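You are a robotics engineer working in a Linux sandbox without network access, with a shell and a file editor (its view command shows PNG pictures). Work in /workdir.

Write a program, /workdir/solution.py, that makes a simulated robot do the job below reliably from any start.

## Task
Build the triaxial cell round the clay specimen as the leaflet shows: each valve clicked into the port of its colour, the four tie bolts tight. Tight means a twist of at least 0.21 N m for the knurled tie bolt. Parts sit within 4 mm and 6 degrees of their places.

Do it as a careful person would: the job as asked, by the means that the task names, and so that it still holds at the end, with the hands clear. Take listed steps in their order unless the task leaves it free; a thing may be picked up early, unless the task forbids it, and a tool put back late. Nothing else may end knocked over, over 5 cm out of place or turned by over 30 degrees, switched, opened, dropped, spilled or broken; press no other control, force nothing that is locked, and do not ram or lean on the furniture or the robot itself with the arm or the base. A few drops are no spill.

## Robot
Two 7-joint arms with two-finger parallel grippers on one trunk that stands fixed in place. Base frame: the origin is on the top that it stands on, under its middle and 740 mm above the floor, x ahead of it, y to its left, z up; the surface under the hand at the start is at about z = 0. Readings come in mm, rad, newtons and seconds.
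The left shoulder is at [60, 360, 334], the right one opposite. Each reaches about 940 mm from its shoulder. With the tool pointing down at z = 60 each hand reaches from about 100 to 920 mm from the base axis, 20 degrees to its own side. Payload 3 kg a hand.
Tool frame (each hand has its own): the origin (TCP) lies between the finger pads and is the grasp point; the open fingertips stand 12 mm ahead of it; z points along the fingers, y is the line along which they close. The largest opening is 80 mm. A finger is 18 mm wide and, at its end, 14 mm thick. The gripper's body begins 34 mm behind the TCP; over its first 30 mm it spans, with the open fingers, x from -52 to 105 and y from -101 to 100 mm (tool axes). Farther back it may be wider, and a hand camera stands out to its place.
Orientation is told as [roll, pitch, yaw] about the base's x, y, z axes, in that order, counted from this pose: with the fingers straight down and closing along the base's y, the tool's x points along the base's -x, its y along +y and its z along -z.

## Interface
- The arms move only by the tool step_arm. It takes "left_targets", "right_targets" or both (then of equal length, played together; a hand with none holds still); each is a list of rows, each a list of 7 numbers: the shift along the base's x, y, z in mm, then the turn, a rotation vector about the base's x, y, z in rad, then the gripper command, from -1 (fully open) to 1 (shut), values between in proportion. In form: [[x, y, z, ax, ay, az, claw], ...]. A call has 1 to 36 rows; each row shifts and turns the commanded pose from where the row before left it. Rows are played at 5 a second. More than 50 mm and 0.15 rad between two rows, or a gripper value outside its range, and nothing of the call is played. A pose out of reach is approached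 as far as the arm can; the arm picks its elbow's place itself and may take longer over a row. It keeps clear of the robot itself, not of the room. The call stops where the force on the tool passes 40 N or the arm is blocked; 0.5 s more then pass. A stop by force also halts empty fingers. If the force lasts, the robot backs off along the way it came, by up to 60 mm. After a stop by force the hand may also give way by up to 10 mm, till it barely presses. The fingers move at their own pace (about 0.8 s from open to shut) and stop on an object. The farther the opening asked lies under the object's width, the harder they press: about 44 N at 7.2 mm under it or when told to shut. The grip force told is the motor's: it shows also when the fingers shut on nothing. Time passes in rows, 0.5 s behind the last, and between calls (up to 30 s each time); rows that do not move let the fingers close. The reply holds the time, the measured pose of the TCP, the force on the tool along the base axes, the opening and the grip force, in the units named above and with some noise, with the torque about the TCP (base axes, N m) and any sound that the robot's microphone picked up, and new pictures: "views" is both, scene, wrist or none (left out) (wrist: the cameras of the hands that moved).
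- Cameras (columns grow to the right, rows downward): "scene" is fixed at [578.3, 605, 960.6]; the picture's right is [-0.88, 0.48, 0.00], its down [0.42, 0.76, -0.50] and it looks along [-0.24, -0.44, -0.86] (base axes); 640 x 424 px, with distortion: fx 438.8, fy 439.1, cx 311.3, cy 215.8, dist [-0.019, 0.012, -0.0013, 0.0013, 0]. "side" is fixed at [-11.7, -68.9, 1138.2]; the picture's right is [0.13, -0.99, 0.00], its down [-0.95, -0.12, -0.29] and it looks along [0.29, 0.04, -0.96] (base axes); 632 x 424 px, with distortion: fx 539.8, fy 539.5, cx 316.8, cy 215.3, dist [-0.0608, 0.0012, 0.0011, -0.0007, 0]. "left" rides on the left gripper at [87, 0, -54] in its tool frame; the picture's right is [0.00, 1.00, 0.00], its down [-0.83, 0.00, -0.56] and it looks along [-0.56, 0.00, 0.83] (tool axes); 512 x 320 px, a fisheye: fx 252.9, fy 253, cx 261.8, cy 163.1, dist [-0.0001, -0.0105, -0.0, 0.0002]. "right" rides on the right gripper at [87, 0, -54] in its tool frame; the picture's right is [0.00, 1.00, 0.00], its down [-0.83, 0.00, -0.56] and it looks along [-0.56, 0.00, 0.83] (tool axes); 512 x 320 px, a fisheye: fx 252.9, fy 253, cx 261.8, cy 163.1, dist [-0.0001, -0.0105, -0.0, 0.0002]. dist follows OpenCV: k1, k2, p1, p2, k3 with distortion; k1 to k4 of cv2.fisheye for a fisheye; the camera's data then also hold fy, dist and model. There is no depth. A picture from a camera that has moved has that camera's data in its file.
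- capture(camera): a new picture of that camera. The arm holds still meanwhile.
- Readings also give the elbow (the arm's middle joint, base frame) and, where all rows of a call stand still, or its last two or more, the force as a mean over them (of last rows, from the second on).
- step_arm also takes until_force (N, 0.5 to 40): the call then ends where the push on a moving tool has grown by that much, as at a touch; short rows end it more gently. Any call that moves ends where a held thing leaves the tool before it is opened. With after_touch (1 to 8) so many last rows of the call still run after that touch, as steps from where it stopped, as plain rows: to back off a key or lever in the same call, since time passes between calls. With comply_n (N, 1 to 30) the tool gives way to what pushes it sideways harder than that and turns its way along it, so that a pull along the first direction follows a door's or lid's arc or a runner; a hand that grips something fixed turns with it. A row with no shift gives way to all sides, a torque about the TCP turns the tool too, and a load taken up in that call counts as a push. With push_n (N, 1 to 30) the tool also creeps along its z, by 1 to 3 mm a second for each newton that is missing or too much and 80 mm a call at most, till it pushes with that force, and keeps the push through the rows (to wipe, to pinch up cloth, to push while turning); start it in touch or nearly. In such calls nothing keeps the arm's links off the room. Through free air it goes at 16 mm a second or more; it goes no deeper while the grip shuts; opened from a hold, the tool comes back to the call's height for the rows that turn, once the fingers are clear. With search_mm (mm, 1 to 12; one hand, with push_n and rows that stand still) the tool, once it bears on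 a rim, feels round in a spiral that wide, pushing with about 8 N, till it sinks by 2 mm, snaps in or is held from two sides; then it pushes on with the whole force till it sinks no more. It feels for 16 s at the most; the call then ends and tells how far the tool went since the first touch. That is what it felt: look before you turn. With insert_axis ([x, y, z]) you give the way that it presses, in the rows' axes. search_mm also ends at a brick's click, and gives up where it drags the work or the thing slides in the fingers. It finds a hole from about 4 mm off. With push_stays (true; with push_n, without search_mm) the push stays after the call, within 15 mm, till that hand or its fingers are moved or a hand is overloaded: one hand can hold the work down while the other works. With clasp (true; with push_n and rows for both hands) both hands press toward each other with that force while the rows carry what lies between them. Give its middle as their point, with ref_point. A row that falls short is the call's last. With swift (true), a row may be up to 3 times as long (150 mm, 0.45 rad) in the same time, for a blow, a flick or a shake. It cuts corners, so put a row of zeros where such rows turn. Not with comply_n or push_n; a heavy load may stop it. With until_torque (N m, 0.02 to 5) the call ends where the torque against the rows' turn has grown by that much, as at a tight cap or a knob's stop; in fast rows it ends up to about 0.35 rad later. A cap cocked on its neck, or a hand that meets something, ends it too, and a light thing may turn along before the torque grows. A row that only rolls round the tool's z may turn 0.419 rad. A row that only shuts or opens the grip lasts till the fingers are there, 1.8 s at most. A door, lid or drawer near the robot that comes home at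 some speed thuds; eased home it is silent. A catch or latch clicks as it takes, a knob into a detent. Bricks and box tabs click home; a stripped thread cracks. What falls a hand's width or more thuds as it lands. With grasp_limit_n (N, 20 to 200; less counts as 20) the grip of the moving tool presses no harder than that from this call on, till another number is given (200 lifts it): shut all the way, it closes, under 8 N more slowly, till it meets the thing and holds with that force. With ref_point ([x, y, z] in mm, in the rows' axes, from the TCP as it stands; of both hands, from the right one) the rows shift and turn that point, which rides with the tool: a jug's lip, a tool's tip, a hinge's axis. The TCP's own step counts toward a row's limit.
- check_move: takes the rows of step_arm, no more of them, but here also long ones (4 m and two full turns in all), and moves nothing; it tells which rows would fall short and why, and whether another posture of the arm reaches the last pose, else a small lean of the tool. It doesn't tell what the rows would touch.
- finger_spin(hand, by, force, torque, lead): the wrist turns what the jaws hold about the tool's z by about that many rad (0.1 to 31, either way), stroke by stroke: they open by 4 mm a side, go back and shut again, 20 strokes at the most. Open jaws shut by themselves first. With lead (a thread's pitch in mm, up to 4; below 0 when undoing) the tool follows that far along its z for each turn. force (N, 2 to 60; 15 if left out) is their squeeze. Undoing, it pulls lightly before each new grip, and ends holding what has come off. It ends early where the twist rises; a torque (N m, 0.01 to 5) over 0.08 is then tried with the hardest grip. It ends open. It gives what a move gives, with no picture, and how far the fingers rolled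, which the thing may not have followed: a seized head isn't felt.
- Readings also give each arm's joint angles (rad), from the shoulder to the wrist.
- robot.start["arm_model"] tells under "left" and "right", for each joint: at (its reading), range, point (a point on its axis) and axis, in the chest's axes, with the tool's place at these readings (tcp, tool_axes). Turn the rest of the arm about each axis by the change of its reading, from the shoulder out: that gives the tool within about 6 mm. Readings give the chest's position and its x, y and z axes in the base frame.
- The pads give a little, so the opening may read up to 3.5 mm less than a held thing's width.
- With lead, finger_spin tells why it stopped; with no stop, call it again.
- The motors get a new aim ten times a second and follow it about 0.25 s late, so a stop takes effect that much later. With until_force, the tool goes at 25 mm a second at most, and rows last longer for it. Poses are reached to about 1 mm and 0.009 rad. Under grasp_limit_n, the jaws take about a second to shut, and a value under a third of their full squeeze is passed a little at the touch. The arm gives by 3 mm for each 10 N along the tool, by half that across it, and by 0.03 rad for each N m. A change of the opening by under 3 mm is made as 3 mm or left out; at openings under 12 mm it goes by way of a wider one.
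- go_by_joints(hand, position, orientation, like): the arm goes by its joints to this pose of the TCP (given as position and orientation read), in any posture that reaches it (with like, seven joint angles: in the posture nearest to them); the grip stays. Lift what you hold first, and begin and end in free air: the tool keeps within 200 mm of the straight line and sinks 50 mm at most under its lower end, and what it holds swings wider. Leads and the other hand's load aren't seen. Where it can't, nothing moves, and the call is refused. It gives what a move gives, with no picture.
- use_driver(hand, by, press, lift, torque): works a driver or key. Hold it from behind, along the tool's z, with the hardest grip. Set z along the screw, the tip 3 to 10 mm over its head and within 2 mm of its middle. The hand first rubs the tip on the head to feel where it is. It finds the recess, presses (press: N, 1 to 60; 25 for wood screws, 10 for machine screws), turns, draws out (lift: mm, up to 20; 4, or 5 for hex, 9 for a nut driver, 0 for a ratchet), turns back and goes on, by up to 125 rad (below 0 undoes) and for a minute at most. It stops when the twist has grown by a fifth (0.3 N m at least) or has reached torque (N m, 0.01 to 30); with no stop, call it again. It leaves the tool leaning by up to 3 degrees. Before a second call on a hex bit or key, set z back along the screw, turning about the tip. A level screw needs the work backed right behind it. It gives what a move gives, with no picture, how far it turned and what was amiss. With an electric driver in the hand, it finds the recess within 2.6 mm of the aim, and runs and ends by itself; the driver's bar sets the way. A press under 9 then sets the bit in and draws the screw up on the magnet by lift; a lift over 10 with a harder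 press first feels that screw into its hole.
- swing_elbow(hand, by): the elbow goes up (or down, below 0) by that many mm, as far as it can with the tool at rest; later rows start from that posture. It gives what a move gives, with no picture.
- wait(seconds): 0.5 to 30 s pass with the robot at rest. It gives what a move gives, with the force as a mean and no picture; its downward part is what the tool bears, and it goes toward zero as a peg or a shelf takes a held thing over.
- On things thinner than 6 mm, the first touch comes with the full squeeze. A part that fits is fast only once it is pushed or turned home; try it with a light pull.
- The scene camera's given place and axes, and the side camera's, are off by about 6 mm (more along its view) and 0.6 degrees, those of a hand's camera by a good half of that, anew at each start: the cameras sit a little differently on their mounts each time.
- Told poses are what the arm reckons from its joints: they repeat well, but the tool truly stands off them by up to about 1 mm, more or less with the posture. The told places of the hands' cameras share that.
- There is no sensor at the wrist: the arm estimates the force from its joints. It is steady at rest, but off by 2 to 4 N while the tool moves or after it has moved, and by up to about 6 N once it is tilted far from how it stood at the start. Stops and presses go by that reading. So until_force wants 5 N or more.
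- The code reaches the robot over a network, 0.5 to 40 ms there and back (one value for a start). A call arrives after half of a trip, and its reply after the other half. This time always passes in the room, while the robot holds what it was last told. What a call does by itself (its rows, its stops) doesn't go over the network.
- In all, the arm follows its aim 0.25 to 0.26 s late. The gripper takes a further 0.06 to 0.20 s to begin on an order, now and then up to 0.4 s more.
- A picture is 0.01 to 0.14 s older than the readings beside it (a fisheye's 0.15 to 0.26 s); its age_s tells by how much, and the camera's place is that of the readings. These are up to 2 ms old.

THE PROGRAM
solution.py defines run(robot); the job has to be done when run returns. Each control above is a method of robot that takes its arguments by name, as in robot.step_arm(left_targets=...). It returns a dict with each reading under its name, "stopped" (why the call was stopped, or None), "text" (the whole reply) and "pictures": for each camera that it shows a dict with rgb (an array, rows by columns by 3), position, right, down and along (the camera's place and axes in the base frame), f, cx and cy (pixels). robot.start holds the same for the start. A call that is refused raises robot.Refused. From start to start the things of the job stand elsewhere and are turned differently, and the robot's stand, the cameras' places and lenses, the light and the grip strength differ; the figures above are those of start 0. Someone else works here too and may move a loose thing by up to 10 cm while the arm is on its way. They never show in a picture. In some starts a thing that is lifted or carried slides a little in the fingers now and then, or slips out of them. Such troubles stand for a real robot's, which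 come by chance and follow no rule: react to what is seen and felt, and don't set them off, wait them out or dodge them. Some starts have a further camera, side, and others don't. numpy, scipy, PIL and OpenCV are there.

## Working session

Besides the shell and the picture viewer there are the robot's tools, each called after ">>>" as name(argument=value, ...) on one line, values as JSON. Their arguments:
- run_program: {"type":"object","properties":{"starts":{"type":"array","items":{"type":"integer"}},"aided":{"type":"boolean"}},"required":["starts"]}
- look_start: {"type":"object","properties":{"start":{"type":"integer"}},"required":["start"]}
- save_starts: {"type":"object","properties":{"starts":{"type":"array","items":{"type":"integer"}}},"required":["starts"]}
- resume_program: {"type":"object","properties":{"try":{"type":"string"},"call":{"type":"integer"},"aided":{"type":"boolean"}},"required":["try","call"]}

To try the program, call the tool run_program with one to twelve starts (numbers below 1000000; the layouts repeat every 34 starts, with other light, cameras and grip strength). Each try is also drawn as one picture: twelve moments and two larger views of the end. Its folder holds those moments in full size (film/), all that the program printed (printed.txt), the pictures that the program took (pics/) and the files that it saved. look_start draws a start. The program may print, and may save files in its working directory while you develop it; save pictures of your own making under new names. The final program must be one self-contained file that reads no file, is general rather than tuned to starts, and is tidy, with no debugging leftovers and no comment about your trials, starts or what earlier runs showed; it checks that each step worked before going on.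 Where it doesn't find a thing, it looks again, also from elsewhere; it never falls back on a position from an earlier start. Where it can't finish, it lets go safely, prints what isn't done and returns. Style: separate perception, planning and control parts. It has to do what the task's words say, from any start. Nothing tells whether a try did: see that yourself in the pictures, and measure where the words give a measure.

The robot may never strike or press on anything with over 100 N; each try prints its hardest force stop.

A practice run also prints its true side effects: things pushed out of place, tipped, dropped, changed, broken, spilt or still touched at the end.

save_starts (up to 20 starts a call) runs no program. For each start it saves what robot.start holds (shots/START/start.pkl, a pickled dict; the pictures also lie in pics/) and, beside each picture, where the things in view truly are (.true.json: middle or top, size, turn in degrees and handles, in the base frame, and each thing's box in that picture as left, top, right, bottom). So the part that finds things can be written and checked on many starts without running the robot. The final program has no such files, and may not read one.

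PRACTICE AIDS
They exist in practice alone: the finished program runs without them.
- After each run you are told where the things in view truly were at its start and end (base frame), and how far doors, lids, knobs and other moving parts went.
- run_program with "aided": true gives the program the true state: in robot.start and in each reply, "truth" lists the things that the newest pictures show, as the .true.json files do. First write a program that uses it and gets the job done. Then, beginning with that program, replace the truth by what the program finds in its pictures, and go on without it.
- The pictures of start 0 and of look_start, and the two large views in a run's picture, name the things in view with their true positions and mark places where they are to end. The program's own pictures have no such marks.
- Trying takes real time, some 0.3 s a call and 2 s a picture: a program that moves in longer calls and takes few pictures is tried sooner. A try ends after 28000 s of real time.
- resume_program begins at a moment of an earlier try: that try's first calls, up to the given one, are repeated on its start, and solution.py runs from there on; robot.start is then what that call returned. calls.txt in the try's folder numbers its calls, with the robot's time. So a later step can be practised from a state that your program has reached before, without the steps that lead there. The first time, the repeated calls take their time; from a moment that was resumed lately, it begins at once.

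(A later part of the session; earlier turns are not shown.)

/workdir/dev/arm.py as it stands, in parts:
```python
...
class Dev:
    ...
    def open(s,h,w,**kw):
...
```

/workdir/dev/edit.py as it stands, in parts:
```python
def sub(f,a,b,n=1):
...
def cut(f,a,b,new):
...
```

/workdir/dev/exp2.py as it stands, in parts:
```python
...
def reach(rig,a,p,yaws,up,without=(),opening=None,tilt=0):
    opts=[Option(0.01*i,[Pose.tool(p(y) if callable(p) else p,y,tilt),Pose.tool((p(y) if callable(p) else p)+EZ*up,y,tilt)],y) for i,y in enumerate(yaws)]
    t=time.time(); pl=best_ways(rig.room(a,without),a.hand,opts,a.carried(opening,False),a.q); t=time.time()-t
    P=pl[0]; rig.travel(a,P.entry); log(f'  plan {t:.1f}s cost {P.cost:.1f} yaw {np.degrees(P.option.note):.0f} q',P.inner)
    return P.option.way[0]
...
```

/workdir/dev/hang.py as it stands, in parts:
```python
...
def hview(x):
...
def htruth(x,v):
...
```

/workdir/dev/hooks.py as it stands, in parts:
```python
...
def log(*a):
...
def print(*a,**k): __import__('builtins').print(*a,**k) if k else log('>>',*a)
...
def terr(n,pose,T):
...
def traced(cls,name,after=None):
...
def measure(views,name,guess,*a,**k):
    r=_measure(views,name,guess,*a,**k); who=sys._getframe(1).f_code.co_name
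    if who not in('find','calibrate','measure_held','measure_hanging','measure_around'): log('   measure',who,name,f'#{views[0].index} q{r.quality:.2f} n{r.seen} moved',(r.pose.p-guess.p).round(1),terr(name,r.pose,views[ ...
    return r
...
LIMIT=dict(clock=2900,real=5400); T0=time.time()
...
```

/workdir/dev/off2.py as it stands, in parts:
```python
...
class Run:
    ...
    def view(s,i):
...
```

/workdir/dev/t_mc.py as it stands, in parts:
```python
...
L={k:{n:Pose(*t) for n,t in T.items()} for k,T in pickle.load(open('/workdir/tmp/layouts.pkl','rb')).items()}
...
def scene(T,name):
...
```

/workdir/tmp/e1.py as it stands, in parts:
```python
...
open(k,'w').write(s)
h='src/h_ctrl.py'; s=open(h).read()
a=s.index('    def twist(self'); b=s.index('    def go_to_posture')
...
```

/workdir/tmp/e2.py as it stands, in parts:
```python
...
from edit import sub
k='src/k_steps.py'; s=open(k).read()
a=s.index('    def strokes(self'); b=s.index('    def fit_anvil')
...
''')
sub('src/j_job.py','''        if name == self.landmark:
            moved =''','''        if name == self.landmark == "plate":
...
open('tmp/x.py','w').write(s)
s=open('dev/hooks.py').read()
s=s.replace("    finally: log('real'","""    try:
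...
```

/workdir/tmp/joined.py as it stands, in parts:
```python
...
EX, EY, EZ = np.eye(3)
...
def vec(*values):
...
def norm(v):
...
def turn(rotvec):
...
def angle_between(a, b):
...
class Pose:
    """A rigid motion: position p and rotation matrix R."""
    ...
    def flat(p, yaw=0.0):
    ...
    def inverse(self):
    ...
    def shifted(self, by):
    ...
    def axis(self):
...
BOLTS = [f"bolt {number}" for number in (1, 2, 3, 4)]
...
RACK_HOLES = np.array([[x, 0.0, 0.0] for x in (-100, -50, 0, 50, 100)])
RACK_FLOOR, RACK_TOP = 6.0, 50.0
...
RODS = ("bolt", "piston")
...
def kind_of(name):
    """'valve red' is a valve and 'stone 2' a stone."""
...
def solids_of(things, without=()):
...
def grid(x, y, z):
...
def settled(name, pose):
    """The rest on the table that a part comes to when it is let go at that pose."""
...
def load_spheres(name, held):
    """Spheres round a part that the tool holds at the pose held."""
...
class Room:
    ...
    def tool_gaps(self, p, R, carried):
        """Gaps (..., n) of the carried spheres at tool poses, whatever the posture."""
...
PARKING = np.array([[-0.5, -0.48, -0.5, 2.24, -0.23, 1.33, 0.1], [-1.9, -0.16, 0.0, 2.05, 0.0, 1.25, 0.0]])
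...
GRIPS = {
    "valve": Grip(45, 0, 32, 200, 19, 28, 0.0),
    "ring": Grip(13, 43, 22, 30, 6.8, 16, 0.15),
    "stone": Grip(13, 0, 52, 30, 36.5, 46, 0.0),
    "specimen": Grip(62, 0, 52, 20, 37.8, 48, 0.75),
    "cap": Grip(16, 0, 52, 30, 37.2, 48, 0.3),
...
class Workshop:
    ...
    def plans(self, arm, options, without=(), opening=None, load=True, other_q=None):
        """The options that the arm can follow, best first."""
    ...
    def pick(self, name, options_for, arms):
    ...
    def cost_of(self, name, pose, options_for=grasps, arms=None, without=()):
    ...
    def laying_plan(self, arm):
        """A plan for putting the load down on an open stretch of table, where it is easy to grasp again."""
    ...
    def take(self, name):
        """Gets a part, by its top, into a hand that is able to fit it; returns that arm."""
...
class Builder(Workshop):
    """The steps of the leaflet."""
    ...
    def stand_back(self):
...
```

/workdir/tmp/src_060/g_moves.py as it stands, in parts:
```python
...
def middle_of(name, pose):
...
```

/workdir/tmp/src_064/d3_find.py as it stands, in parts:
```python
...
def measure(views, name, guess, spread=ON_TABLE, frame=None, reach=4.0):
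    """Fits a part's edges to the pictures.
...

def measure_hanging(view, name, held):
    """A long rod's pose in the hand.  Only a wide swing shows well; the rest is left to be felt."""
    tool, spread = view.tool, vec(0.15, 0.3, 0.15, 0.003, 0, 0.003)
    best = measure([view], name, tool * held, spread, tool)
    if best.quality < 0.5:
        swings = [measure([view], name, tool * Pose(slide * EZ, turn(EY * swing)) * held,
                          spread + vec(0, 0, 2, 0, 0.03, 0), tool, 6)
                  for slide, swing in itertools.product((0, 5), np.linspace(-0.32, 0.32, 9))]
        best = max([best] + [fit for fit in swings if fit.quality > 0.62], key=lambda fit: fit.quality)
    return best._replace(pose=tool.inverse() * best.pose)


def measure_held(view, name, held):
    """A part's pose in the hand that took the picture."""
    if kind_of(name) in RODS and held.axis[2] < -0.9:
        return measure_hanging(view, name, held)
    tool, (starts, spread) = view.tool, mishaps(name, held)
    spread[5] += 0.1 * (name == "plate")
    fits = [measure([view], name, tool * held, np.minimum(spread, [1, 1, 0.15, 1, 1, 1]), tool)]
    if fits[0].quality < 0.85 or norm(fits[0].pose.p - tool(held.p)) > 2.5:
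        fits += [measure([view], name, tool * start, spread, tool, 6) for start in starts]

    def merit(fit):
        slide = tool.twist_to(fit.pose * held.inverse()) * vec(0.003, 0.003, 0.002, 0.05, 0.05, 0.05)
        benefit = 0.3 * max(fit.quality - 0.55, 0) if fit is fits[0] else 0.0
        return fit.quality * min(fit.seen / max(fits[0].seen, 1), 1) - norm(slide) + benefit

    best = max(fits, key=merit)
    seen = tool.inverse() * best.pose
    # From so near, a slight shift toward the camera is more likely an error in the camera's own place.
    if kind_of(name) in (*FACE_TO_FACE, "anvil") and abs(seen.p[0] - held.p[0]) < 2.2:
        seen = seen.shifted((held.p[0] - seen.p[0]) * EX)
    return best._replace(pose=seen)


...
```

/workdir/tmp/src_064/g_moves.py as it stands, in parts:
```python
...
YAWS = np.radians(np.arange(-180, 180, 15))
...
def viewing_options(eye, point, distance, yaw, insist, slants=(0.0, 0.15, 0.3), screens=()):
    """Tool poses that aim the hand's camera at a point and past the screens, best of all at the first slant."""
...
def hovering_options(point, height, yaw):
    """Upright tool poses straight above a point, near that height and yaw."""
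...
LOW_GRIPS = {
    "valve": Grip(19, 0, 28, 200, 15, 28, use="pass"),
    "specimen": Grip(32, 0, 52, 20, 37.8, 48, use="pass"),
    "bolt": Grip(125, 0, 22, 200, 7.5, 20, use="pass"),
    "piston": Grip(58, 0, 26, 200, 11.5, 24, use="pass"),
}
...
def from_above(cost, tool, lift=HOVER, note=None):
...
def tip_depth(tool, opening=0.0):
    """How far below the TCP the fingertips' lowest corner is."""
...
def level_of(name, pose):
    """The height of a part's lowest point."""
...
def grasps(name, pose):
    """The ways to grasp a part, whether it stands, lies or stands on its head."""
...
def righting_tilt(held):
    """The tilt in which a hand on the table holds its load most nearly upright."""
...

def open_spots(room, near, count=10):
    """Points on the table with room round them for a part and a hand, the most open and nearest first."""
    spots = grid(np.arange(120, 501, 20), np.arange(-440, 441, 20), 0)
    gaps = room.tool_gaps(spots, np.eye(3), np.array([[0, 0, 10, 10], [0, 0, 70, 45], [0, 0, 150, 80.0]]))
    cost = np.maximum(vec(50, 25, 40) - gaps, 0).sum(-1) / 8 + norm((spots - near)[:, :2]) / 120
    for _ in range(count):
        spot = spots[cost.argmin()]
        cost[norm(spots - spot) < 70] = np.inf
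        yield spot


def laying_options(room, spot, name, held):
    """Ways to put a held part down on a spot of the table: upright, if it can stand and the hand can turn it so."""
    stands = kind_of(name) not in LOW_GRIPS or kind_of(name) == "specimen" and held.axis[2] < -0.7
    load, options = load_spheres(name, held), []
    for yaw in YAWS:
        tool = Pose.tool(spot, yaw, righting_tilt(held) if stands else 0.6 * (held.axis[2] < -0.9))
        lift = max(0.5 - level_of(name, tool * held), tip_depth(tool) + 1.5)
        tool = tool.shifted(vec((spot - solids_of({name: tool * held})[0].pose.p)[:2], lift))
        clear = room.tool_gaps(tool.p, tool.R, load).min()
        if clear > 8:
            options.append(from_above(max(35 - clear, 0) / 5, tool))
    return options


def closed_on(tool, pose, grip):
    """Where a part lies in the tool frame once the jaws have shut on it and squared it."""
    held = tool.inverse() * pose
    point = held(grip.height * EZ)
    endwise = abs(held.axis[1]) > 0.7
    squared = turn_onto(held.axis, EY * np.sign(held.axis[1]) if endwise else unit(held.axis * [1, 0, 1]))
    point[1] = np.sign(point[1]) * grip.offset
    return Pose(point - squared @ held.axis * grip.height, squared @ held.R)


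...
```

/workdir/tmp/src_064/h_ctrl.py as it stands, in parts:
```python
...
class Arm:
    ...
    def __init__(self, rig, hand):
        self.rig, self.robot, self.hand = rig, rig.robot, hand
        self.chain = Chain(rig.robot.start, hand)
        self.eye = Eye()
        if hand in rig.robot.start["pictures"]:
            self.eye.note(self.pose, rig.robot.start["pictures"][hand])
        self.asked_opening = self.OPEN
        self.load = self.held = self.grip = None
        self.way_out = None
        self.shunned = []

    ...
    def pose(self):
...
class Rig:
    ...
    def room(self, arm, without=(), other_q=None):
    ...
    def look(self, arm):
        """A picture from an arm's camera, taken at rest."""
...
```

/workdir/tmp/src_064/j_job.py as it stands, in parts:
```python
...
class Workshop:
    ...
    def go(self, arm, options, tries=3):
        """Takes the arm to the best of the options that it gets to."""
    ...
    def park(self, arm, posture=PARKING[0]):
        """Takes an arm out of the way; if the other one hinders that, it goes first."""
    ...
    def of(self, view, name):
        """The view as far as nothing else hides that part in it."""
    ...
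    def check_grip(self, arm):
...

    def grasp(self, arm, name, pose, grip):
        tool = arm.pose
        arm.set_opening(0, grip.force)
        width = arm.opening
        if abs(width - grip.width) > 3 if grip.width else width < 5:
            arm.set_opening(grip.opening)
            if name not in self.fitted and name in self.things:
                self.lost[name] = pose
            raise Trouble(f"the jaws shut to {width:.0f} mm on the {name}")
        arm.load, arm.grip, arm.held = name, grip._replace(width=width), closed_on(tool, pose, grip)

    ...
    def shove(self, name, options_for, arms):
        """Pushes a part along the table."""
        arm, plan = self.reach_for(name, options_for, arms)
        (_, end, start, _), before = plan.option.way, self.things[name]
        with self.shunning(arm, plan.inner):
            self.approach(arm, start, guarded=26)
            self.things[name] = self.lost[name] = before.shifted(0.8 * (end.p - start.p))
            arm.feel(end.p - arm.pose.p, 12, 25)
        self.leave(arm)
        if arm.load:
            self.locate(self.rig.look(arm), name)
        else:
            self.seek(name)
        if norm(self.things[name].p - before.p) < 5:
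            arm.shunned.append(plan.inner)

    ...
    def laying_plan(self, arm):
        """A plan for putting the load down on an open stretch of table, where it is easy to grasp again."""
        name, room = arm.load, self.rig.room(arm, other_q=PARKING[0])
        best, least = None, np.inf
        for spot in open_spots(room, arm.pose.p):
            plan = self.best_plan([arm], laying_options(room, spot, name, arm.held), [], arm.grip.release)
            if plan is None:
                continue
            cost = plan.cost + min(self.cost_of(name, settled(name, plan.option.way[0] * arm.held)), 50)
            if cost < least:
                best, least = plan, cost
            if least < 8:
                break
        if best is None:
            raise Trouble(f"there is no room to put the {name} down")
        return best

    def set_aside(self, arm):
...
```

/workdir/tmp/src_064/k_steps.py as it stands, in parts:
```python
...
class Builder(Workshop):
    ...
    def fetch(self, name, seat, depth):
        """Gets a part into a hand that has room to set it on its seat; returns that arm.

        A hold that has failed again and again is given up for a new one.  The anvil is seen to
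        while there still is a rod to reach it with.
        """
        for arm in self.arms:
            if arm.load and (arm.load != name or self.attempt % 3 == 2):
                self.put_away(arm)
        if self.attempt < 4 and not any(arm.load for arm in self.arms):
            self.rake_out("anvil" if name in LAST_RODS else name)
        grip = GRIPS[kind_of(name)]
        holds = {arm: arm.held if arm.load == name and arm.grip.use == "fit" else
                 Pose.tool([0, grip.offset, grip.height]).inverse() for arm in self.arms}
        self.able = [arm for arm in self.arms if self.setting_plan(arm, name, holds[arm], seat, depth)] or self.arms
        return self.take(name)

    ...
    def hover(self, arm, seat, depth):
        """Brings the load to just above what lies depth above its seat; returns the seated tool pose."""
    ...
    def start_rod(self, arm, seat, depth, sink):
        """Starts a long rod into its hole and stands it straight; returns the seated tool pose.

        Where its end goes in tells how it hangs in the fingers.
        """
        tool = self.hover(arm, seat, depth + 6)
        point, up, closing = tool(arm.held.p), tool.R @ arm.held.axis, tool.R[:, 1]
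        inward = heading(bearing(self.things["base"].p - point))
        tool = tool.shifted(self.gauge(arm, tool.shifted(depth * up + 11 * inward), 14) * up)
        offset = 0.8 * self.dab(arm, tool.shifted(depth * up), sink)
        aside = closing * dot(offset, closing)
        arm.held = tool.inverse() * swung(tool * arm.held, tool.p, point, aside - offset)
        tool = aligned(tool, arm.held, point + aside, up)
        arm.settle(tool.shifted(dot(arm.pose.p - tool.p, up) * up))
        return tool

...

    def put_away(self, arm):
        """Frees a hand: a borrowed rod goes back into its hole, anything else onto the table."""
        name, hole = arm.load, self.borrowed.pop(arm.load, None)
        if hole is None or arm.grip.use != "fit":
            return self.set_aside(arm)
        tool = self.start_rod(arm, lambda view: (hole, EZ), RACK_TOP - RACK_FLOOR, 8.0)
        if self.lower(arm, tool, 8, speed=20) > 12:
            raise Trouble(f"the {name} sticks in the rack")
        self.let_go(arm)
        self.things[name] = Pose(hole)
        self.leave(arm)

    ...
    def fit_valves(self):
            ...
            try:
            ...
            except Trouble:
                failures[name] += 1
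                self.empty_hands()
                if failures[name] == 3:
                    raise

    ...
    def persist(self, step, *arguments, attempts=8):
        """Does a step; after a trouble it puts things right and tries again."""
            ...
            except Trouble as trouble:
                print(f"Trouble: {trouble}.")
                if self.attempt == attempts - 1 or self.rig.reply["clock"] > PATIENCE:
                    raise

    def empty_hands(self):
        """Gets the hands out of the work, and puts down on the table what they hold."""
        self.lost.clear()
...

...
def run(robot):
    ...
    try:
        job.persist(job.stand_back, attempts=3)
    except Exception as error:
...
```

```bash
cd /workdir && cat > tmp/e.py <<'E'
import sys; sys.path.insert(0,'/workdir/dev')
from edit import *
# perception
cut('src/d3_find.py','def measure_hanging','def measure_held','''def measure_hanging(view, name, held):
    """A long rod's pose in the hand that took the picture, which shows a swing toward it only if that is wide."""
    tool, spread = view.tool, vec(0.15, 0.3, 0.15, 0.003, 0, 0.003)
    best = measure([view], name, tool * held, spread, tool)
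    if best.quality < 0.5:
        moves = itertools.product((0, 5), (0, 0.04, -0.04), np.linspace(-0.32, 0.32, 9))
        swings = [measure([view], name, tool * Pose(slide * EZ, turn(vec(aside, swing, 0))) * held,
                          spread + vec(0, 0, 2, 0, 0.03, 0), tool, 6) for slide, aside, swing in moves]
        best = max([best] + [fit for fit in swings if fit.quality > 0.62], key=lambda fit: fit.quality)
    return best._replace(pose=tool.inverse() * best.pose)


def measure_swing(view, name, tool, held):
    """A long rod's pose in a tool that is seen from the side, along the line in which its jaws close."""
    fits = [measure([view], name, tool * Pose(R=turn(EY * swing)) * held, vec(1.5, 0, 0, 0, 0.03, 0), tool, 6)
            for swing in np.linspace(-0.3, 0.3, 21)]
    best = max(fits, key=lambda fit: fit.quality)
    return best._replace(pose=tool.inverse() * best.pose)


''')
# planning
cut('src/g_moves.py','def open_spots','    gaps = room.tool_gaps(spots','''def open_spots(room, middle, near, count=10):
    """Points round the table's middle with room for a part and a hand, the most open and nearest first."""
    spots = grid(np.arange(120, 501, 20), middle[1] + np.arange(-380, 381, 20), 0)
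''')
cut('src/g_moves.py','def laying_options','def closed_on','''def laying_tilts(name, held):
    """The tilts in which a hand may put its load down, best first: upright if that can stand so, else flat."""
    kind, hangs = kind_of(name), held.axis[2] < -0.7
    if kind not in LOW_GRIPS or kind == "specimen" and hangs:
        return [righting_tilt(held)]
    if kind in RODS and hangs:
        return [1.25, 1.05, 0.85, 0.6]
    return [0.6 * (held.axis[2] < -0.9)]


def laying_options(room, spot, name, held):
    """Ways to put a held part down on a spot of the table."""
    tilts, load, options = laying_tilts(name, held), load_spheres(name, held), []
    for yaw, tilt in itertools.product(YAWS, tilts):
        tool = Pose.tool(spot, yaw, tilt)
        lift = max(0.5 - level_of(name, tool * held), tip_depth(tool) + 1.5)
        tool = tool.shifted(vec((spot - solids_of({name: tool * held})[0].pose.p)[:2], lift))
        clear = room.tool_gaps(tool.p, tool.R, load).min()
        if clear > 8:
            options.append(from_above(max(35 - clear, 0) / 5 + 10 * (tilts[0] - tilt), tool))
    return options


''')
# control
sub('src/h_ctrl.py','''        self.load = self.held = self.grip = None
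''','''        self.load = self.held = self.grip = None
        self.troubles_with_hold = 0
''')
sub('src/j_job.py','''closed_on(tool, pose, grip)

''','''closed_on(tool, pose, grip)
        arm.troubles_with_hold = 0

''')
sub('src/j_job.py','''    def grasp(self, arm, name, pose, grip):
''','''    def sight_rod(self, arm):
        """Holds a rod out for the other hand to see from the side, where even a slight swing in the fingers shows."""
        other, side = self.rig.other(arm), arm.chain.side
        self.park(other)
        self.go(arm, hovering_options(vec(300, 60 * side, 0), 400, 0.0))
        middle = middle_of(arm.load, arm.pose * arm.held)
        self.go(other, viewing_options(other.eye, middle, 220, side * np.pi / 2, 6.0, (1.1, 0.9, 1.3)))
        fit = measure_swing(self.of(self.rig.look(other), arm.load), arm.load, arm.pose, arm.held)
        self.check_grip(arm)
        if fit.quality > 0.5:
            arm.held = fit.pose

    def grasp(self, arm, name, pose, grip):
''')
sub('src/j_job.py','open_spots(room, arm.pose.p)','open_spots(room, self.things["leaflet"].p, arm.pose.p)')
sub('src/k_steps.py','(arm.load != name or self.attempt % 3 == 2)','(arm.load != name or arm.troubles_with_hold > 1)')
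sub('src/k_steps.py','''        tool = self.hover(arm, seat, depth + 6)
''','''        if arm.troubles_with_hold or arm.load in self.borrowed:
            self.sight_rod(arm)
        tool = self.hover(arm, seat, depth + 6)
''')
cut('src/k_steps.py','    def put_away','        tool = self.start_rod(arm, lambda','''    def put_away(self, arm):
        """Frees a hand: a borrowed rod goes back into its hole if it will, anything else onto the table."""
        name, hole = arm.load, self.borrowed.get(arm.load)
        if hole is None or arm.grip.use != "fit" or arm.troubles_with_hold > 2:
            return self.set_aside(arm)
''')
sub('src/k_steps.py','''        self.things[name] = Pose(hole)
''','''        self.things[name] = Pose(self.borrowed.pop(name))
''')
sub('src/k_steps.py','''                failures[name] += 1
                self.empty_hands()
''','''                failures[name] += 1
                self.persist(self.empty_hands, attempts=4)
''')
sub('src/k_steps.py','''                print(f"Trouble: {trouble}.")
''','''                print(f"Trouble: {trouble}.")
                for arm in self.arms:
                    arm.troubles_with_hold += 1
''')
sub('src/k_steps.py','''        """Gets the hands out of the work, and puts down on the table what they hold."""''','''        """Gets the hands out of the work, and puts away what they hold."""''')
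sub('src/k_steps.py','''            if arm.load:
                self.set_aside(arm)
''','''            if arm.load:
                self.put_away(arm)
''')
sub('src/k_steps.py','job.persist(job.stand_back, attempts=3)','job.persist(job.stand_back, attempts=4)')
E
python3 tmp/e.py && cat dev/offplan.py && cat dev/t_rake.py
```

```text
from off2 import *
class FakeRobot:
    class Refused(Exception): pass
    def __init__(s,r):
        s.start=dict(r.st); s.start['pictures']={h:next(x['pic'] for x in r.S if x['cam']==h) for h in r.chains}
def shop(r,things=None):
    j=Builder(FakeRobot(r)); j.things.update(things or r.things)
    for a in j.arms:
        a.eye=r.eyes[a.hand]
    j.parked={h:PARKING[0] for h in r.chains}; j.best_for_either=lambda o,n:j.best_plan(j.arms,o,[n])
    return j
def blockers(j,arm,tool,opening,without=()):
    car=arm.carried(opening,False); c=tool(car[:,:3]); out={}
    S={n:solids_of({n:p}) for n,p in j.things.items() if n not in without}; S['mast']=MAST; S['feet']=robot_solids(j.arms[0].chain)+robot_solids(j.arms[1].chain)
    for n,ss in S.items():
        g=np.min([s.distance(c)-car[:,3] for s in ss],0); k=g.argmin()
        if g[k]<8: out[n]=(round(g[k],1),car[k,:3].round().tolist())
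    return out
def topview(j,size=1.0):
    im=np.full((int(760*size),int(1400*size),3),230,np.uint8)
    f=lambda P:(np.c_[700-P[:,1],700-P[:,0]]*size).astype(np.int32)
    S=[(n,s) for n,p in j.things.items() for s in solids_of({n:p})]+[('',s) for s in MAST[:2]+robot_solids(j.arms[0].chain)+robot_solids(j.arms[1].chain)]
    for n,s in S:
        P=np.vstack([s.pose(c*s.half+circle(s.rounding,0,16)) for c in itertools.product((1,-1),repeat=3)])
        col={'valve red':(0,0,255),'valve blue':(255,0,0),'valve green':(0,160,0),'valve yellow':(0,190,220)}.get(n,(60,60,60))
        if n=='leaflet': P=j.things[n](grid((0,180),(-212,212),0))
        cv2.polylines(im,[cv2.convexHull(f(P))],True,col,1,cv2.LINE_AA)
    return im
if __name__=='__main__':
    import sys
    r=Run(sys.argv[1]); j=shop(r,r.view(28).things)
    for n in VALVES:
        o=grasps(n,j.things[n]); p=j.best_for_either(o,[n],28); print(n,p and (p.hand,round(p.cost,1)),blockers(j,j.arms[0],o[0].way[0],28,[n]))
    cv2.imwrite('/workdir/tmp/sheet.jpg',topview(j,0.8))
from t_mc import *
def show(name):
    t=time.time(); j.able=j.arms
    print(name,j.things[name].p.round(),'cornered',j.is_cornered(name),{(r,a.hand):round(float(c),1) for r in (*BOLTS,'piston') for a in j.arms if (c:=j.raking_cost(name,r,a))<99},round(time.time()-t),flush=True)
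for first in('bolt 4','piston'):
    T=L[10]; j.things.clear(); j.things.update(scene(T,first)); j.things[first]=T[first]; show('anvil')
for k,n in((4,'valve red'),(12,'valve blue'),(19,'valve red'),(25,'valve red'),(0,'valve red')):
    T=L[k]; j.things.clear(); j.things.update({a:p for a,p in T.items() if a not in VALVES or a==n}); show(n)
r=Run('061_start106'); j=shop(r,r.things); show('valve red')
v=next(r.view(i) for i in range(30,60) if 'valve red' in r.S[i]['things']); j.things['valve red']=v.things['valve red']; show('valve red')
```

```bash
cd /workdir/dev && cat > t_hang4.py <<'E'
from hang import *
import time
src=open('/workdir/tmp/src_064/d3_find.py').read(); old=src[src.index('def measure_hanging'):src.index('def measure_held')].replace('def measure_hanging','def old_hang'); exec(old)
for k,x in enumerate(H):
    v=hview(x); held=Pose(*x['held']); n=x['name']; t=time.time()
    b=measure_hanging(v,n,held); t=time.time()-t; a=old_hang(v,n,held)
    if norm(a.pose.p-b.pose.p)>0.01 or t>0.2:
        f=lambda m:(round(m.quality,2),m.pose.p.round(1),htruth(dict(x,held=(m.pose.p,m.pose.R)),v),np.degrees(angle_between((v.tool*m.pose).axis,EZ)).round(1))
        print(k,x['run'],n,f'{t:.1f}s','old',f(a),'new',f(b))
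E
python3 t_hang4.py &
cat > t_lay.py <<'E'
from t_mc import *
def hold(a,n):
    for b in j.arms: b.load=None
    a.load=n; a.grip=GRIPS[kind_of(n)]; a.held=Pose.tool(a.grip.height*EZ).inverse(); a.asked_opening=0
for k in list(L)[::int(sys.argv[1])]:
    T=L[k]; row=[]; t=time.time()
    for phase,n in((None,'bolt 1'),('bolt 2','bolt 2'),('piston','piston')):
        j.things.clear(); j.things.update(scene(T,phase) if phase else {a:p for a,p in T.items() if a!=n})
        for a in j.arms:
            hold(a,n); o=j.rig.other(a); side=a.chain.side
            p=j.plans(a,hovering_options(vec(300,60*side,0),400,0.0),other_q=PARKING[0])
            v=None
            if p:
                a.q0=p[0].entry; mid=middle_of(n,p[0].option.way[0]*a.held)
                v=j.plans(o,viewing_options(o.eye,mid,220,side*np.pi/2,6.0,(1.1,0.9,1.3)),other_q=p[0].entry)
            s=f"{p[0].cost:.0f}/{v[0].cost:.0f}({v[0].option.cost:.1f})" if v else 'NONE'
            try:
                a.load=n; lp=j.laying_plan(a); tool=lp.option.way[0]
                s+=f" t{angle_between(tool.axis,-EZ):.2f} c{lp.cost:.0f} re{min(j.cost_of(n,settled(n,tool*a.held)),99):.0f}"
            except Trouble: s+=' NOLAY'
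            row.append(s)
    print(k,' | '.join(row),round(time.time()-t),flush=True)
E
timeout 500 python3 t_lay.py 3; wait
```

```text
1 0/1(0.2) t1.05 c2 re1 | 0/1(0.2) t1.05 c2 re3 | 0/1(0.2) t0.60 c7 re0 | 0/1(0.2) t1.25 c0 re3 | 0/1(0.2) t0.85 c4 re0 | 0/1(0.2) t1.05 c2 re3 8
12 0/1(0.2) t1.05 c3 re3 | 0/1(0.2) t1.05 c2 re1 | 0/1(0.2) t1.25 c1 re1 | 0/1(0.2) t1.25 c1 re1 | 0/1(0.2) t1.05 c2 re1 | 0/1(0.2) t1.05 c2 re2 9
46 059_start32 bolt 2 0.7s old (np.float64(0.26), array([  0.4,   0.9, 183.8]), (array([-25.78,   1.05,  -1.23]), 76), np.float64(64.9)) new (np.float64(0.67), array([-45.3,   5.5, 182.8]), (array([-4.05, -0.62, -3.2 ]), 76), np.float64(79.4))
48 059_start32 bolt 2 0.7s old (np.float64(0.7), array([-26.1,   0. , 187.2]), (array([ -1.37,   0.13, -11.5 ]), 71), np.float64(73.2)) new (np.float64(0.7), array([-26.1,   0. , 187.2]), (array([ -1.37,   0.13, -11.5 ]), 71), np.float64(73.2))
123 060_start73 bolt 1 0.7s old (np.float64(0.32), array([ 27.5,  -1. , 181.9]), (array([-6.81, -4.03, -0.69]), 6), np.float64(0.2)) new (np.float64(0.84), array([  3.7, -10. , 183.1]), (array([ 4.65,  0.36, -1.06]), 6), np.float64(7.8))
124 060_start73 bolt 1 0.7s old (np.float64(0.33), array([ 27.5,  -1.4, 181.9]), (array([-7.05, -4.51, -0.25]), 6), np.float64(0.3)) new (np.float64(0.77), array([  3.4,  -9.9, 183.1]), (array([ 4.56, -0.41, -0.59]), 6), np.float64(7.9))
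125 060_start73 bolt 1 0.6s old (np.float64(0.35), array([ 27.5,  -1.2, 181.9]), (array([-6.83, -4.08, -0.6 ]), 6), np.float64(0.3)) new (np.float64(0.85), array([  3.4,  -9.8, 183.1]), (array([ 4.75,  0.1 , -0.91]), 6), np.float64(8.0))
126 060_start73 bolt 1 0.7s old (np.float64(0.69), array([-32.5,  -0.7, 179.9]), (array([2.55, 0.51, 0.35]), 17), np.float64(18.8)) new (np.float64(0.69), array([-32.5,  -0.7, 179.9]), (array([2.55, 0.51, 0.35]), 17), np.float64(18.8))
127 060_start73 bolt 1 0.6s old (np.float64(0.73), array([-30.1,  -1. , 180.4]), (array([1.94, 0.1 , 0.06]), 17), np.float64(18.3)) new (np.float64(0.73), array([-30.1,  -1. , 180.4]), (array([1.94, 0.1 , 0.06]), 17), np.float64(18.3))
128 060_start73 bolt 1 0.6s old (np.float64(0.77), array([-28.9,  -0.9, 180.6]), (array([1.88, 0.86, 0.06]), 17), np.float64(17.7)) new (np.float64(0.77), array([-28.9,  -0.9, 180.6]), (array([1.88, 0.86, 0.06]), 17), np.float64(17.7))
129 060_start73 bolt 1 0.6s old (np.float64(0.73), array([-30.5,  -1. , 180.3]), (array([ 2.19, -0.02,  0.62]), 17), np.float64(18.2)) new (np.float64(0.73), array([-30.5,  -1. , 180.3]), (array([ 2.19, -0.02,  0.62]), 17), np.float64(18.2))
130 060_start73 bolt 1 0.6s old (np.float64(0.77), array([-33.1,  -0.9, 179.9]), (array([3.24, 0.2 , 0.47]), 17), np.float64(19.0)) new (np.float64(0.77), array([-33.1,  -0.9, 179.9]), (array([3.24, 0.2 , 0.47]), 17), np.float64(19.0))
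131 060_start73 bolt 1 0.6s old (np.float64(0.73), array([-30. ,  -0.9, 180.4]), (array([ 2.24,  0.32, -0.3 ]), 17), np.float64(18.2)) new (np.float64(0.73), array([-30. ,  -0.9, 180.4]), (array([ 2.24,  0.32, -0.3 ]), 17), np.float64(18.2))
132 060_start73 bolt 1 0.6s old (np.float64(0.74), array([-28.5,  -0.7, 180.6]), (array([1.75, 0.14, 0.23]), 16), np.float64(17.4)) new (np.float64(0.74), array([-28.5,  -0.7, 180.6]), (array([1.75, 0.14, 0.23]), 16), np.float64(17.4))
133 060_start73 bolt 1 0.6s old (np.float64(0.78), array([-29.8,  -0.7, 180.4]), (array([ 2.3 ,  0.76, -0.29]), 17), np.float64(18.1)) new (np.float64(0.78), array([-29.8,  -0.7, 180.4]), (array([ 2.3 ,  0.76, -0.29]), 17), np.float64(18.1))
7 0/1(0.2) t1.05 c4 re4 | 0/1(0.2) t1.05 c3 re1 | 0/1(0.2) t0.85 c5 re0 | 0/1(0.2) t1.25 c0 re1 | 0/1(0.2) t1.05 c3 re1 | 0/1(0.2) t1.05 c2 re1 7
4 0/1(0.2) t0.60 c8 re0 | 0/1(0.2) t1.25 c0 re0 | 0/1(0.2) t0.85 c4 re0 | 0/1(0.2) t1.25 c0 re0 | 0/1(0.2) t1.05 c3 re1 | 0/1(0.2) t1.05 c2 re0 7
25 0/1(0.2) t1.25 c0 re0 | 0/1(0.2) t0.85 c4 re0 | 0/1(0.2) t1.25 c0 re0 | 0/1(0.2) t1.25 c1 re3 | 0/1(0.2) t1.05 c2 re1 | 0/1(0.2) t1.05 c2 re2 7
16 0/1(0.2) t1.25 c2 re3 | 0/1(0.2) t1.25 c4 re0 | 0/1(0.2) t0.85 c4 re0 | 0/1(0.2) t1.25 c1 re0 | 0/1(0.2) t1.05 c3 re1 | 0/1(0.2) t1.05 c2 re5 8
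19 0/1(0.2) t0.85 c4 re0 | 0/1(0.2) t1.05 c4 re1 | 0/1(0.2) t1.25 c1 re2 | 0/1(0.2) t0.60 c7 re0 | 0/1(0.2) t1.05 c3 re2 | 0/1(0.2) t0.85 c4 re0 8
21 0/1(0.2) t1.25 c2 re2 | 0/1(0.2) t0.85 c5 re0 | 0/1(0.2) t1.25 c0 re4 | 0/1(0.2) t1.25 c1 re4 | 0/1(0.2) t1.05 c3 re5 | 0/1(0.2) t1.05 c2 re2 10
24 0/1(0.2) t1.05 c2 re2 | 0/1(0.2) t1.05 c4 re0 | 0/1(0.2) t1.25 c1 re2 | 0/1(0.2) t1.25 c0 re3 | 0/1(0.2) t1.05 c2 re1 | 0/1(0.2) t1.05 c2 re2 8
29 0/1(0.2) t1.05 c5 re2 | 0/1(0.2) t1.25 c1 re2 | 0/1(0.2) t1.25 c1 re0 | 0/1(0.2) t1.05 c2 re4 | 0/1(0.2) t1.05 c3 re1 | 0/1(0.2) t1.05 c2 re2 8
28 0/1(0.2) t1.05 c2 re2 | 0/1(0.2) t1.25 c2 re0 | 0/1(0.2) t1.25 c1 re2 | 0/1(0.2) t1.05 c3 re0 | 0/1(0.2) t1.05 c3 re1 | 0/1(0.2) t1.05 c2 re1 10
33 0/1(0.2) t1.25 c0 re4 | 0/1(0.2) t1.25 c1 re1 | 0/1(0.2) t0.85 c5 re0 | 0/1(0.2) t1.25 c0 re1 | 0/1(0.2) t1.05 c3 re5 | 0/1(0.2) t1.05 c2 re0 8
```

```bash
cd /workdir && cat > tmp/e.py <<'E'
import sys; sys.path.insert(0,'/workdir/dev')
from edit import *
sub('src/g_moves.py','10 * (tilts[0] - tilt), tool','30 * (tilts[0] - tilt) ** 2, tool')
sub('dev/hooks.py',"'measure_hanging','measure_around')","'measure_hanging','measure_around','measure_swing')")
E
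python3 tmp/e.py
cat > tmp/x4.py <<'E'
traced(Builder,'rake_out'); traced(Builder,'put_away'); traced(Builder,'sight_rod')
_ms=measure_swing
def measure_swing(view,name,tool,held):
    r=_ms(view,name,tool,held); log('   swing',name,f'#{view.index} q{r.quality:.2f} n{r.seen} was',held.p.round(1),'now',r.pose.p.round(1),'true',G.get('true'),terr(name,tool*r.pose,view.truth)); return r
def _sg(robot):
    j=Builder(robot); j.persist(j.get_bearings)
    holes=j.things['bolt rack'](RACK_HOLES+RACK_FLOOR*EZ); home={n:holes[norm(holes-j.things[n].p).argmin()] for n in(*BOLTS,'piston')}
    def holder(): return next(a for a in j.arms if a.load)
    def borrow(n,sw):
        if any(a.load for a in j.arms): return
        j.able=j.arms
        def tilted(name,pose): return [o._replace(way=[t*Pose(R=turn(EY*sw)) for t in o.way]) for o in grasps(name,pose) if o.cost<1e-6]
        j.pick(n,tilted,j.arms); a=holder(); G['true']=a.held.p.round(1)
        a.held=Pose.tool(GRIPS[kind_of(n)].height*EZ).inverse()
    def back(n):
        j.able=j.arms; j.borrowed[n]=home[n]; j.put_away(j.take(n))
    for n,sw in(('bolt 1',0.055),('piston',-0.05),('bolt 3',-0.11)):
        j.persist(borrow,n,sw,attempts=3); j.persist(back,n,attempts=3)
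    for n in('bolt 2','piston'):
        j.persist(borrow,n,0.0,attempts=3); G['true']=None
        j.persist(j.empty_hands,attempts=2); j.persist(back,n,attempts=3)
    j.stand_back(); log('>> done')
_run=_sg
LIMIT['clock']=1300
E
./build.sh dev/hooks.py tmp/x4.py
```

```text
3243 solution.py
```

>>> run_program(starts=[155,140,59,41,44,33], aided=true)

```text
start 155: the program ran to its end; ended at 371 s after 203 calls; force stops 0; side effects: none; picture: runs/065_start155/film.png
truly, at the start (base frame, mm): cell base middle [331.0, 32.0, 22.0], turned -88.0 degrees; porous stone middle [283.0, 294.0, 20.0], turned -73.0 degrees; porous stone middle [304.0, 227.0, 20.0], turned -73.0 degrees; clay specimen middle [454.0, 183.0, 38.0], turned -12.0 degrees; specimen top cap middle [417.0, -106.0, 11.0], turned -92.0 degrees; seal ring middle [255.0, 385.0, 20.0], turned -73.0 degrees; clear chamber middle [501.0, 339.0, 70.0], turned -84.0 degrees; top plate middle [119.0, 133.0, 23.0], turned -1.0 degrees; loading piston middle [313.0, -281.0, 64.0], turned -95.0 degrees; piston anvil middle [404.0, -177.0, 11.0], turned -165.0 degrees; red valve middle [185.0, -324.0, 9.0], turned -129.0 degrees; blue valve middle [165.0, -160.0, 9.0], turned -89.0 degrees; green valve middle [239.0, -420.0, 9.0], turned -91.0 degrees; yellow valve middle [295.0, -189.0, 9.0], turned 111.0 degrees; knurled tie bolt middle [363.0, -285.0, 102.0], turned -95.0 degrees; knurled tie bolt middle [412.0, -289.0, 102.0], turned -95.0 degrees
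truly, at the end (base frame, mm): cell base middle [331.0, 32.0, 22.0], turned -88.0 degrees; porous stone middle [283.0, 294.0, 20.0], turned -73.0 degrees; porous stone middle [304.0, 227.0, 20.0], turned -73.0 degrees; clay specimen middle [454.0, 183.0, 38.0], turned -12.0 degrees; specimen top cap middle [417.0, -106.0, 11.0], turned -92.0 degrees; seal ring middle [255.0, 385.0, 20.0], turned -73.0 degrees; clear chamber middle [501.0, 339.0, 70.0], turned -84.0 degrees; top plate middle [119.0, 133.0, 23.0], turned -1.0 degrees; loading piston middle [313.0, -281.0, 64.0], turned -95.0 degrees; piston anvil middle [404.0, -177.0, 11.0], turned -165.0 degrees; red valve middle [185.0, -324.0, 9.0], turned -129.0 degrees; blue valve middle [165.0, -160.0, 9.0], turned -89.0 degrees; green valve middle [239.0, -420.0, 9.0], turned -91.0 degrees; yellow valve middle [295.0, -189.0, 9.0], turned 111.0 degrees; knurled tie bolt middle [363.0, -284.0, 102.0], turned 131.0 degrees; knurled tie bolt middle [412.0, -289.0, 102.0], turned -95.0 degrees

start 140: the program ran to its end; ended at 329 s after 194 calls; force stops 0; side effects: none; picture: runs/065_start140/film.png
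truly, at the start (base frame, mm): cell base middle [214.0, 153.0, 22.0], turned -97.0 degrees; porous stone middle [230.0, 423.0, 20.0], turned -106.0 degrees; porous stone middle [210.0, 356.0, 20.0], turned -106.0 degrees; clay specimen middle [23.0, 105.0, 38.0], turned -13.0 degrees; specimen top cap middle [372.0, 269.0, 11.0], turned 173.0 degrees; seal ring middle [256.0, 514.0, 20.0], turned -106.0 degrees; clear chamber middle [424.0, 564.0, 70.0], turned 128.0 degrees; top plate middle [326.0, -15.0, 23.0], turned -92.0 degrees; loading piston middle [139.0, -201.0, 64.0], turned -93.0 degrees; piston anvil middle [59.0, -137.0, 11.0], turned -133.0 degrees; red valve middle [206.0, -289.0, 9.0], turned -84.0 degrees; blue valve middle [84.0, 115.0, 9.0], turned 137.0 degrees; green valve middle [359.0, 119.0, 9.0], turned 7.0 degrees; yellow valve middle [271.0, -122.0, 9.0], turned 144.0 degrees; knurled tie bolt middle [189.0, -203.0, 102.0], turned -93.0 degrees; knurled tie bolt middle [239.0, -205.0, 102.0], turned -93.0 degrees
truly, at the end (base frame, mm): cell base middle [214.0, 153.0, 22.0], turned -97.0 degrees; porous stone middle [230.0, 423.0, 20.0], turned -106.0 degrees; porous stone middle [210.0, 356.0, 20.0], turned -106.0 degrees; clay specimen middle [23.0, 105.0, 38.0], turned -13.0 degrees; specimen top cap middle [372.0, 269.0, 11.0], turned 173.0 degrees; seal ring middle [256.0, 514.0, 20.0], turned -106.0 degrees; clear chamber middle [424.0, 564.0, 70.0], turned 128.0 degrees; top plate middle [326.0, -15.0, 23.0], turned -92.0 degrees; loading piston middle [139.0, -201.0, 64.0], turned -93.0 degrees; piston anvil middle [59.0, -137.0, 11.0], turned -133.0 degrees; red valve middle [206.0, -289.0, 9.0], turned -84.0 degrees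; blue valve middle [84.0, 115.0, 9.0], turned 137.0 degrees; green valve middle [359.0, 119.0, 9.0], turned 7.0 degrees; yellow valve middle [271.0, -122.0, 9.0], turned 144.0 degrees; knurled tie bolt middle [189.0, -203.0, 102.0], turned -93.0 degrees; knurled tie bolt middle [239.0, -205.0, 102.0], turned -93.0 degrees

start 59: the program ran to its end; ended at 304 s after 177 calls; force stops 0; side effects: none; picture: runs/065_start59/film.png
truly, at the start (base frame, mm): cell base middle [351.0, -133.0, 22.0], turned -93.0 degrees; porous stone middle [245.0, 65.0, 20.0], turned -91.0 degrees; porous stone middle [244.0, -5.0, 20.0], turned -91.0 degrees; clay specimen middle [65.0, 78.0, 38.0], turned -36.0 degrees; specimen top cap middle [351.0, 226.0, 11.0], turned -104.0 degrees; seal ring middle [247.0, 160.0, 20.0], turned -91.0 degrees; clear chamber middle [427.0, 82.0, 70.0], turned -2.0 degrees; top plate middle [365.0, -303.0, 23.0], turned 87.0 degrees; loading piston middle [315.0, -584.0, 64.0], turned -77.0 degrees; piston anvil middle [186.0, -295.0, 11.0], turned -5.0 degrees; red valve middle [141.0, -448.0, 9.0], turned -85.0 degrees; blue valve middle [208.0, -137.0, 9.0], turned 65.0 degrees; green valve middle [323.0, -431.0, 9.0], turned -71.0 degrees; yellow valve middle [473.0, -261.0, 9.0], turned -69.0 degrees; knurled tie bolt middle [364.0, -573.0, 102.0], turned -77.0 degrees; knurled tie bolt middle [413.0, -561.0, 102.0], turned -77.0 degrees
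truly, at the end (base frame, mm): cell base middle [351.0, -133.0, 22.0], turned -93.0 degrees; porous stone middle [245.0, 65.0, 20.0], turned -91.0 degrees; porous stone middle [244.0, -5.0, 20.0], turned -91.0 degrees; clay specimen middle [65.0, 78.0, 38.0], turned -36.0 degrees; specimen top cap middle [351.0, 226.0, 11.0], turned -104.0 degrees; seal ring middle [247.0, 160.0, 20.0], turned -91.0 degrees; clear chamber middle [427.0, 82.0, 70.0], turned -2.0 degrees; top plate middle [365.0, -303.0, 23.0], turned 87.0 degrees; loading piston middle [315.0, -584.0, 64.0], turned -77.0 degrees; piston anvil middle [186.0, -295.0, 11.0], turned -5.0 degrees; red valve middle [141.0, -448.0, 9.0], turned -85.0 degrees; blue valve middle [208.0, -137.0, 9.0], turned 65.0 degrees; green valve middle [323.0, -431.0, 9.0], turned -71.0 degrees; yellow valve middle [473.0, -261.0, 9.0], turned -69.0 degrees; knurled tie bolt middle [364.0, -573.0, 102.0], turned -77.0 degrees; knurled tie bolt middle [413.0, -561.0, 102.0], turned -77.0 degrees

start 41: the program ran to its end; ended at 360 s after 265 calls; force stops 0; side effects: none; picture: runs/065_start41/film.png
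truly, at the start (base frame, mm): cell base middle [408.0, 158.0, 22.0], turned -77.0 degrees; porous stone middle [282.0, 405.0, 20.0], turned -81.0 degrees; porous stone middle [294.0, 335.0, 20.0], turned -81.0 degrees; clay specimen middle [179.0, 351.0, 38.0], turned 8.0 degrees; specimen top cap middle [431.0, 555.0, 11.0], turned 160.0 degrees; seal ring middle [267.0, 498.0, 20.0], turned -81.0 degrees; clear chamber middle [455.0, 367.0, 70.0], turned -156.0 degrees; top plate middle [410.0, -50.0, 23.0], turned -99.0 degrees; loading piston middle [207.0, -235.0, 64.0], turned -105.0 degrees; piston anvil middle [418.0, -164.0, 11.0], turned 86.0 degrees; red valve middle [210.0, 253.0, 9.0], turned 139.0 degrees; blue valve middle [264.0, 193.0, 9.0], turned 130.0 degrees; green valve middle [481.0, -278.0, 9.0], turned -117.0 degrees; yellow valve middle [531.0, -101.0, 9.0], turned -61.0 degrees; knurled tie bolt middle [256.0, -248.0, 102.0], turned -105.0 degrees; knurled tie bolt middle [304.0, -260.0, 102.0], turned -105.0 degrees
truly, at the end (base frame, mm): cell base middle [408.0, 158.0, 22.0], turned -77.0 degrees; porous stone middle [282.0, 405.0, 20.0], turned -81.0 degrees; porous stone middle [294.0, 335.0, 20.0], turned -81.0 degrees; clay specimen middle [179.0, 351.0, 38.0], turned 8.0 degrees; specimen top cap middle [431.0, 555.0, 11.0], turned 160.0 degrees; seal ring middle [267.0, 498.0, 20.0], turned -81.0 degrees; clear chamber middle [455.0, 367.0, 70.0], turned -156.0 degrees; top plate middle [410.0, -50.0, 23.0], turned -99.0 degrees; loading piston middle [207.0, -235.0, 64.0], turned -105.0 degrees; piston anvil middle [418.0, -164.0, 11.0], turned 86.0 degrees; red valve middle [210.0, 253.0, 9.0], turned 139.0 degrees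; blue valve middle [264.0, 193.0, 9.0], turned 130.0 degrees; green valve middle [481.0, -278.0, 9.0], turned -117.0 degrees; yellow valve middle [531.0, -101.0, 9.0], turned -61.0 degrees; knurled tie bolt middle [256.0, -248.0, 102.0], turned -105.0 degrees; knurled tie bolt middle [304.0, -260.0, 102.0], turned -105.0 degrees

start 44: the program ran to its end; ended at 314 s after 186 calls; force stops 0; side effects: none; picture: runs/065_start44/film.png
truly, at the start (base frame, mm): cell base middle [264.0, 46.0, 22.0], turned 90.0 degrees; porous stone middle [270.0, 307.0, 20.0], turned -86.0 degrees; porous stone middle [274.0, 238.0, 20.0], turned -86.0 degrees; clay specimen middle [98.0, 232.0, 38.0], turned 18.0 degrees; specimen top cap middle [372.0, 288.0, 11.0], turned 38.0 degrees; seal ring middle [264.0, 402.0, 20.0], turned -86.0 degrees; clear chamber middle [398.0, 447.0, 70.0], turned -81.0 degrees; top plate middle [355.0, -134.0, 23.0], turned -180.0 degrees; loading piston middle [236.0, -327.0, 64.0], turned -92.0 degrees; piston anvil middle [171.0, -359.0, 11.0], turned 115.0 degrees; red valve middle [470.0, -47.0, 9.0], turned 80.0 degrees; blue valve middle [520.0, -217.0, 9.0], turned 177.0 degrees; green valve middle [187.0, -219.0, 9.0], turned -140.0 degrees; yellow valve middle [144.0, 168.0, 9.0], turned 115.0 degrees; knurled tie bolt middle [286.0, -328.0, 102.0], turned -92.0 degrees; knurled tie bolt middle [336.0, -330.0, 102.0], turned -92.0 degrees
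truly, at the end (base frame, mm): cell base middle [264.0, 46.0, 22.0], turned 90.0 degrees; porous stone middle [270.0, 307.0, 20.0], turned -86.0 degrees; porous stone middle [274.0, 238.0, 20.0], turned -86.0 degrees; clay specimen middle [98.0, 232.0, 38.0], turned 18.0 degrees; specimen top cap middle [372.0, 288.0, 11.0], turned 38.0 degrees; seal ring middle [264.0, 402.0, 20.0], turned -86.0 degrees; clear chamber middle [398.0, 447.0, 70.0], turned -81.0 degrees; top plate middle [355.0, -134.0, 23.0], turned -180.0 degrees; loading piston middle [236.0, -327.0, 64.0], turned -92.0 degrees; piston anvil middle [171.0, -359.0, 11.0], turned 115.0 degrees; red valve middle [470.0, -47.0, 9.0], turned 80.0 degrees; blue valve middle [520.0, -217.0, 9.0], turned 177.0 degrees; green valve middle [187.0, -219.0, 9.0], turned -140.0 degrees; yellow valve middle [144.0, 168.0, 9.0], turned 115.0 degrees; knurled tie bolt middle [286.0, -328.0, 102.0], turned -92.0 degrees; knurled tie bolt middle [336.0, -330.0, 102.0], turned 164.0 degrees

start 33: the program ran to its end; ended at 315 s after 187 calls; force stops 0; side effects: none; picture: runs/065_start33/film.png
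truly, at the start (base frame, mm): cell base middle [364.0, 168.0, 22.0], turned -91.0 degrees; porous stone middle [260.0, 419.0, 20.0], turned -89.0 degrees; porous stone middle [261.0, 349.0, 20.0], turned -89.0 degrees; clay specimen middle [364.0, 305.0, 38.0], turned 38.0 degrees; specimen top cap middle [116.0, 200.0, 11.0], turned 61.0 degrees; seal ring middle [259.0, 514.0, 20.0], turned -89.0 degrees; clear chamber middle [432.0, 521.0, 70.0], turned 55.0 degrees; top plate middle [395.0, -2.0, 23.0], turned 2.0 degrees; loading piston middle [176.0, -248.0, 64.0], turned -79.0 degrees; piston anvil middle [171.0, 87.0, 11.0], turned 85.0 degrees; red valve middle [337.0, -122.0, 9.0], turned -63.0 degrees; blue valve middle [211.0, 193.0, 9.0], turned 158.0 degrees; green valve middle [495.0, -157.0, 9.0], turned -37.0 degrees; yellow valve middle [140.0, -116.0, 9.0], turned -65.0 degrees; knurled tie bolt middle [225.0, -238.0, 102.0], turned -79.0 degrees; knurled tie bolt middle [274.0, -228.0, 102.0], turned -79.0 degrees
truly, at the end (base frame, mm): cell base middle [364.0, 168.0, 22.0], turned -91.0 degrees; porous stone middle [260.0, 419.0, 20.0], turned -89.0 degrees; porous stone middle [261.0, 349.0, 20.0], turned -89.0 degrees; clay specimen middle [364.0, 305.0, 38.0], turned 38.0 degrees; specimen top cap middle [116.0, 200.0, 11.0], turned 61.0 degrees; seal ring middle [259.0, 514.0, 20.0], turned -89.0 degrees; clear chamber middle [432.0, 521.0, 70.0], turned 55.0 degrees; top plate middle [395.0, -2.0, 23.0], turned 2.0 degrees; loading piston middle [176.0, -248.0, 64.0], turned -79.0 degrees; piston anvil middle [171.0, 87.0, 11.0], turned 85.0 degrees; red valve middle [337.0, -122.0, 9.0], turned -63.0 degrees; blue valve middle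 [211.0, 193.0, 9.0], turned 158.0 degrees; green valve middle [495.0, -157.0, 9.0], turned -37.0 degrees; yellow valve middle [140.0, -116.0, 9.0], turned -65.0 degrees; knurled tie bolt middle [225.0, -238.0, 102.0], turned -79.0 degrees; knurled tie bolt middle [275.0, -229.0, 102.0], turned -3.0 degrees
```

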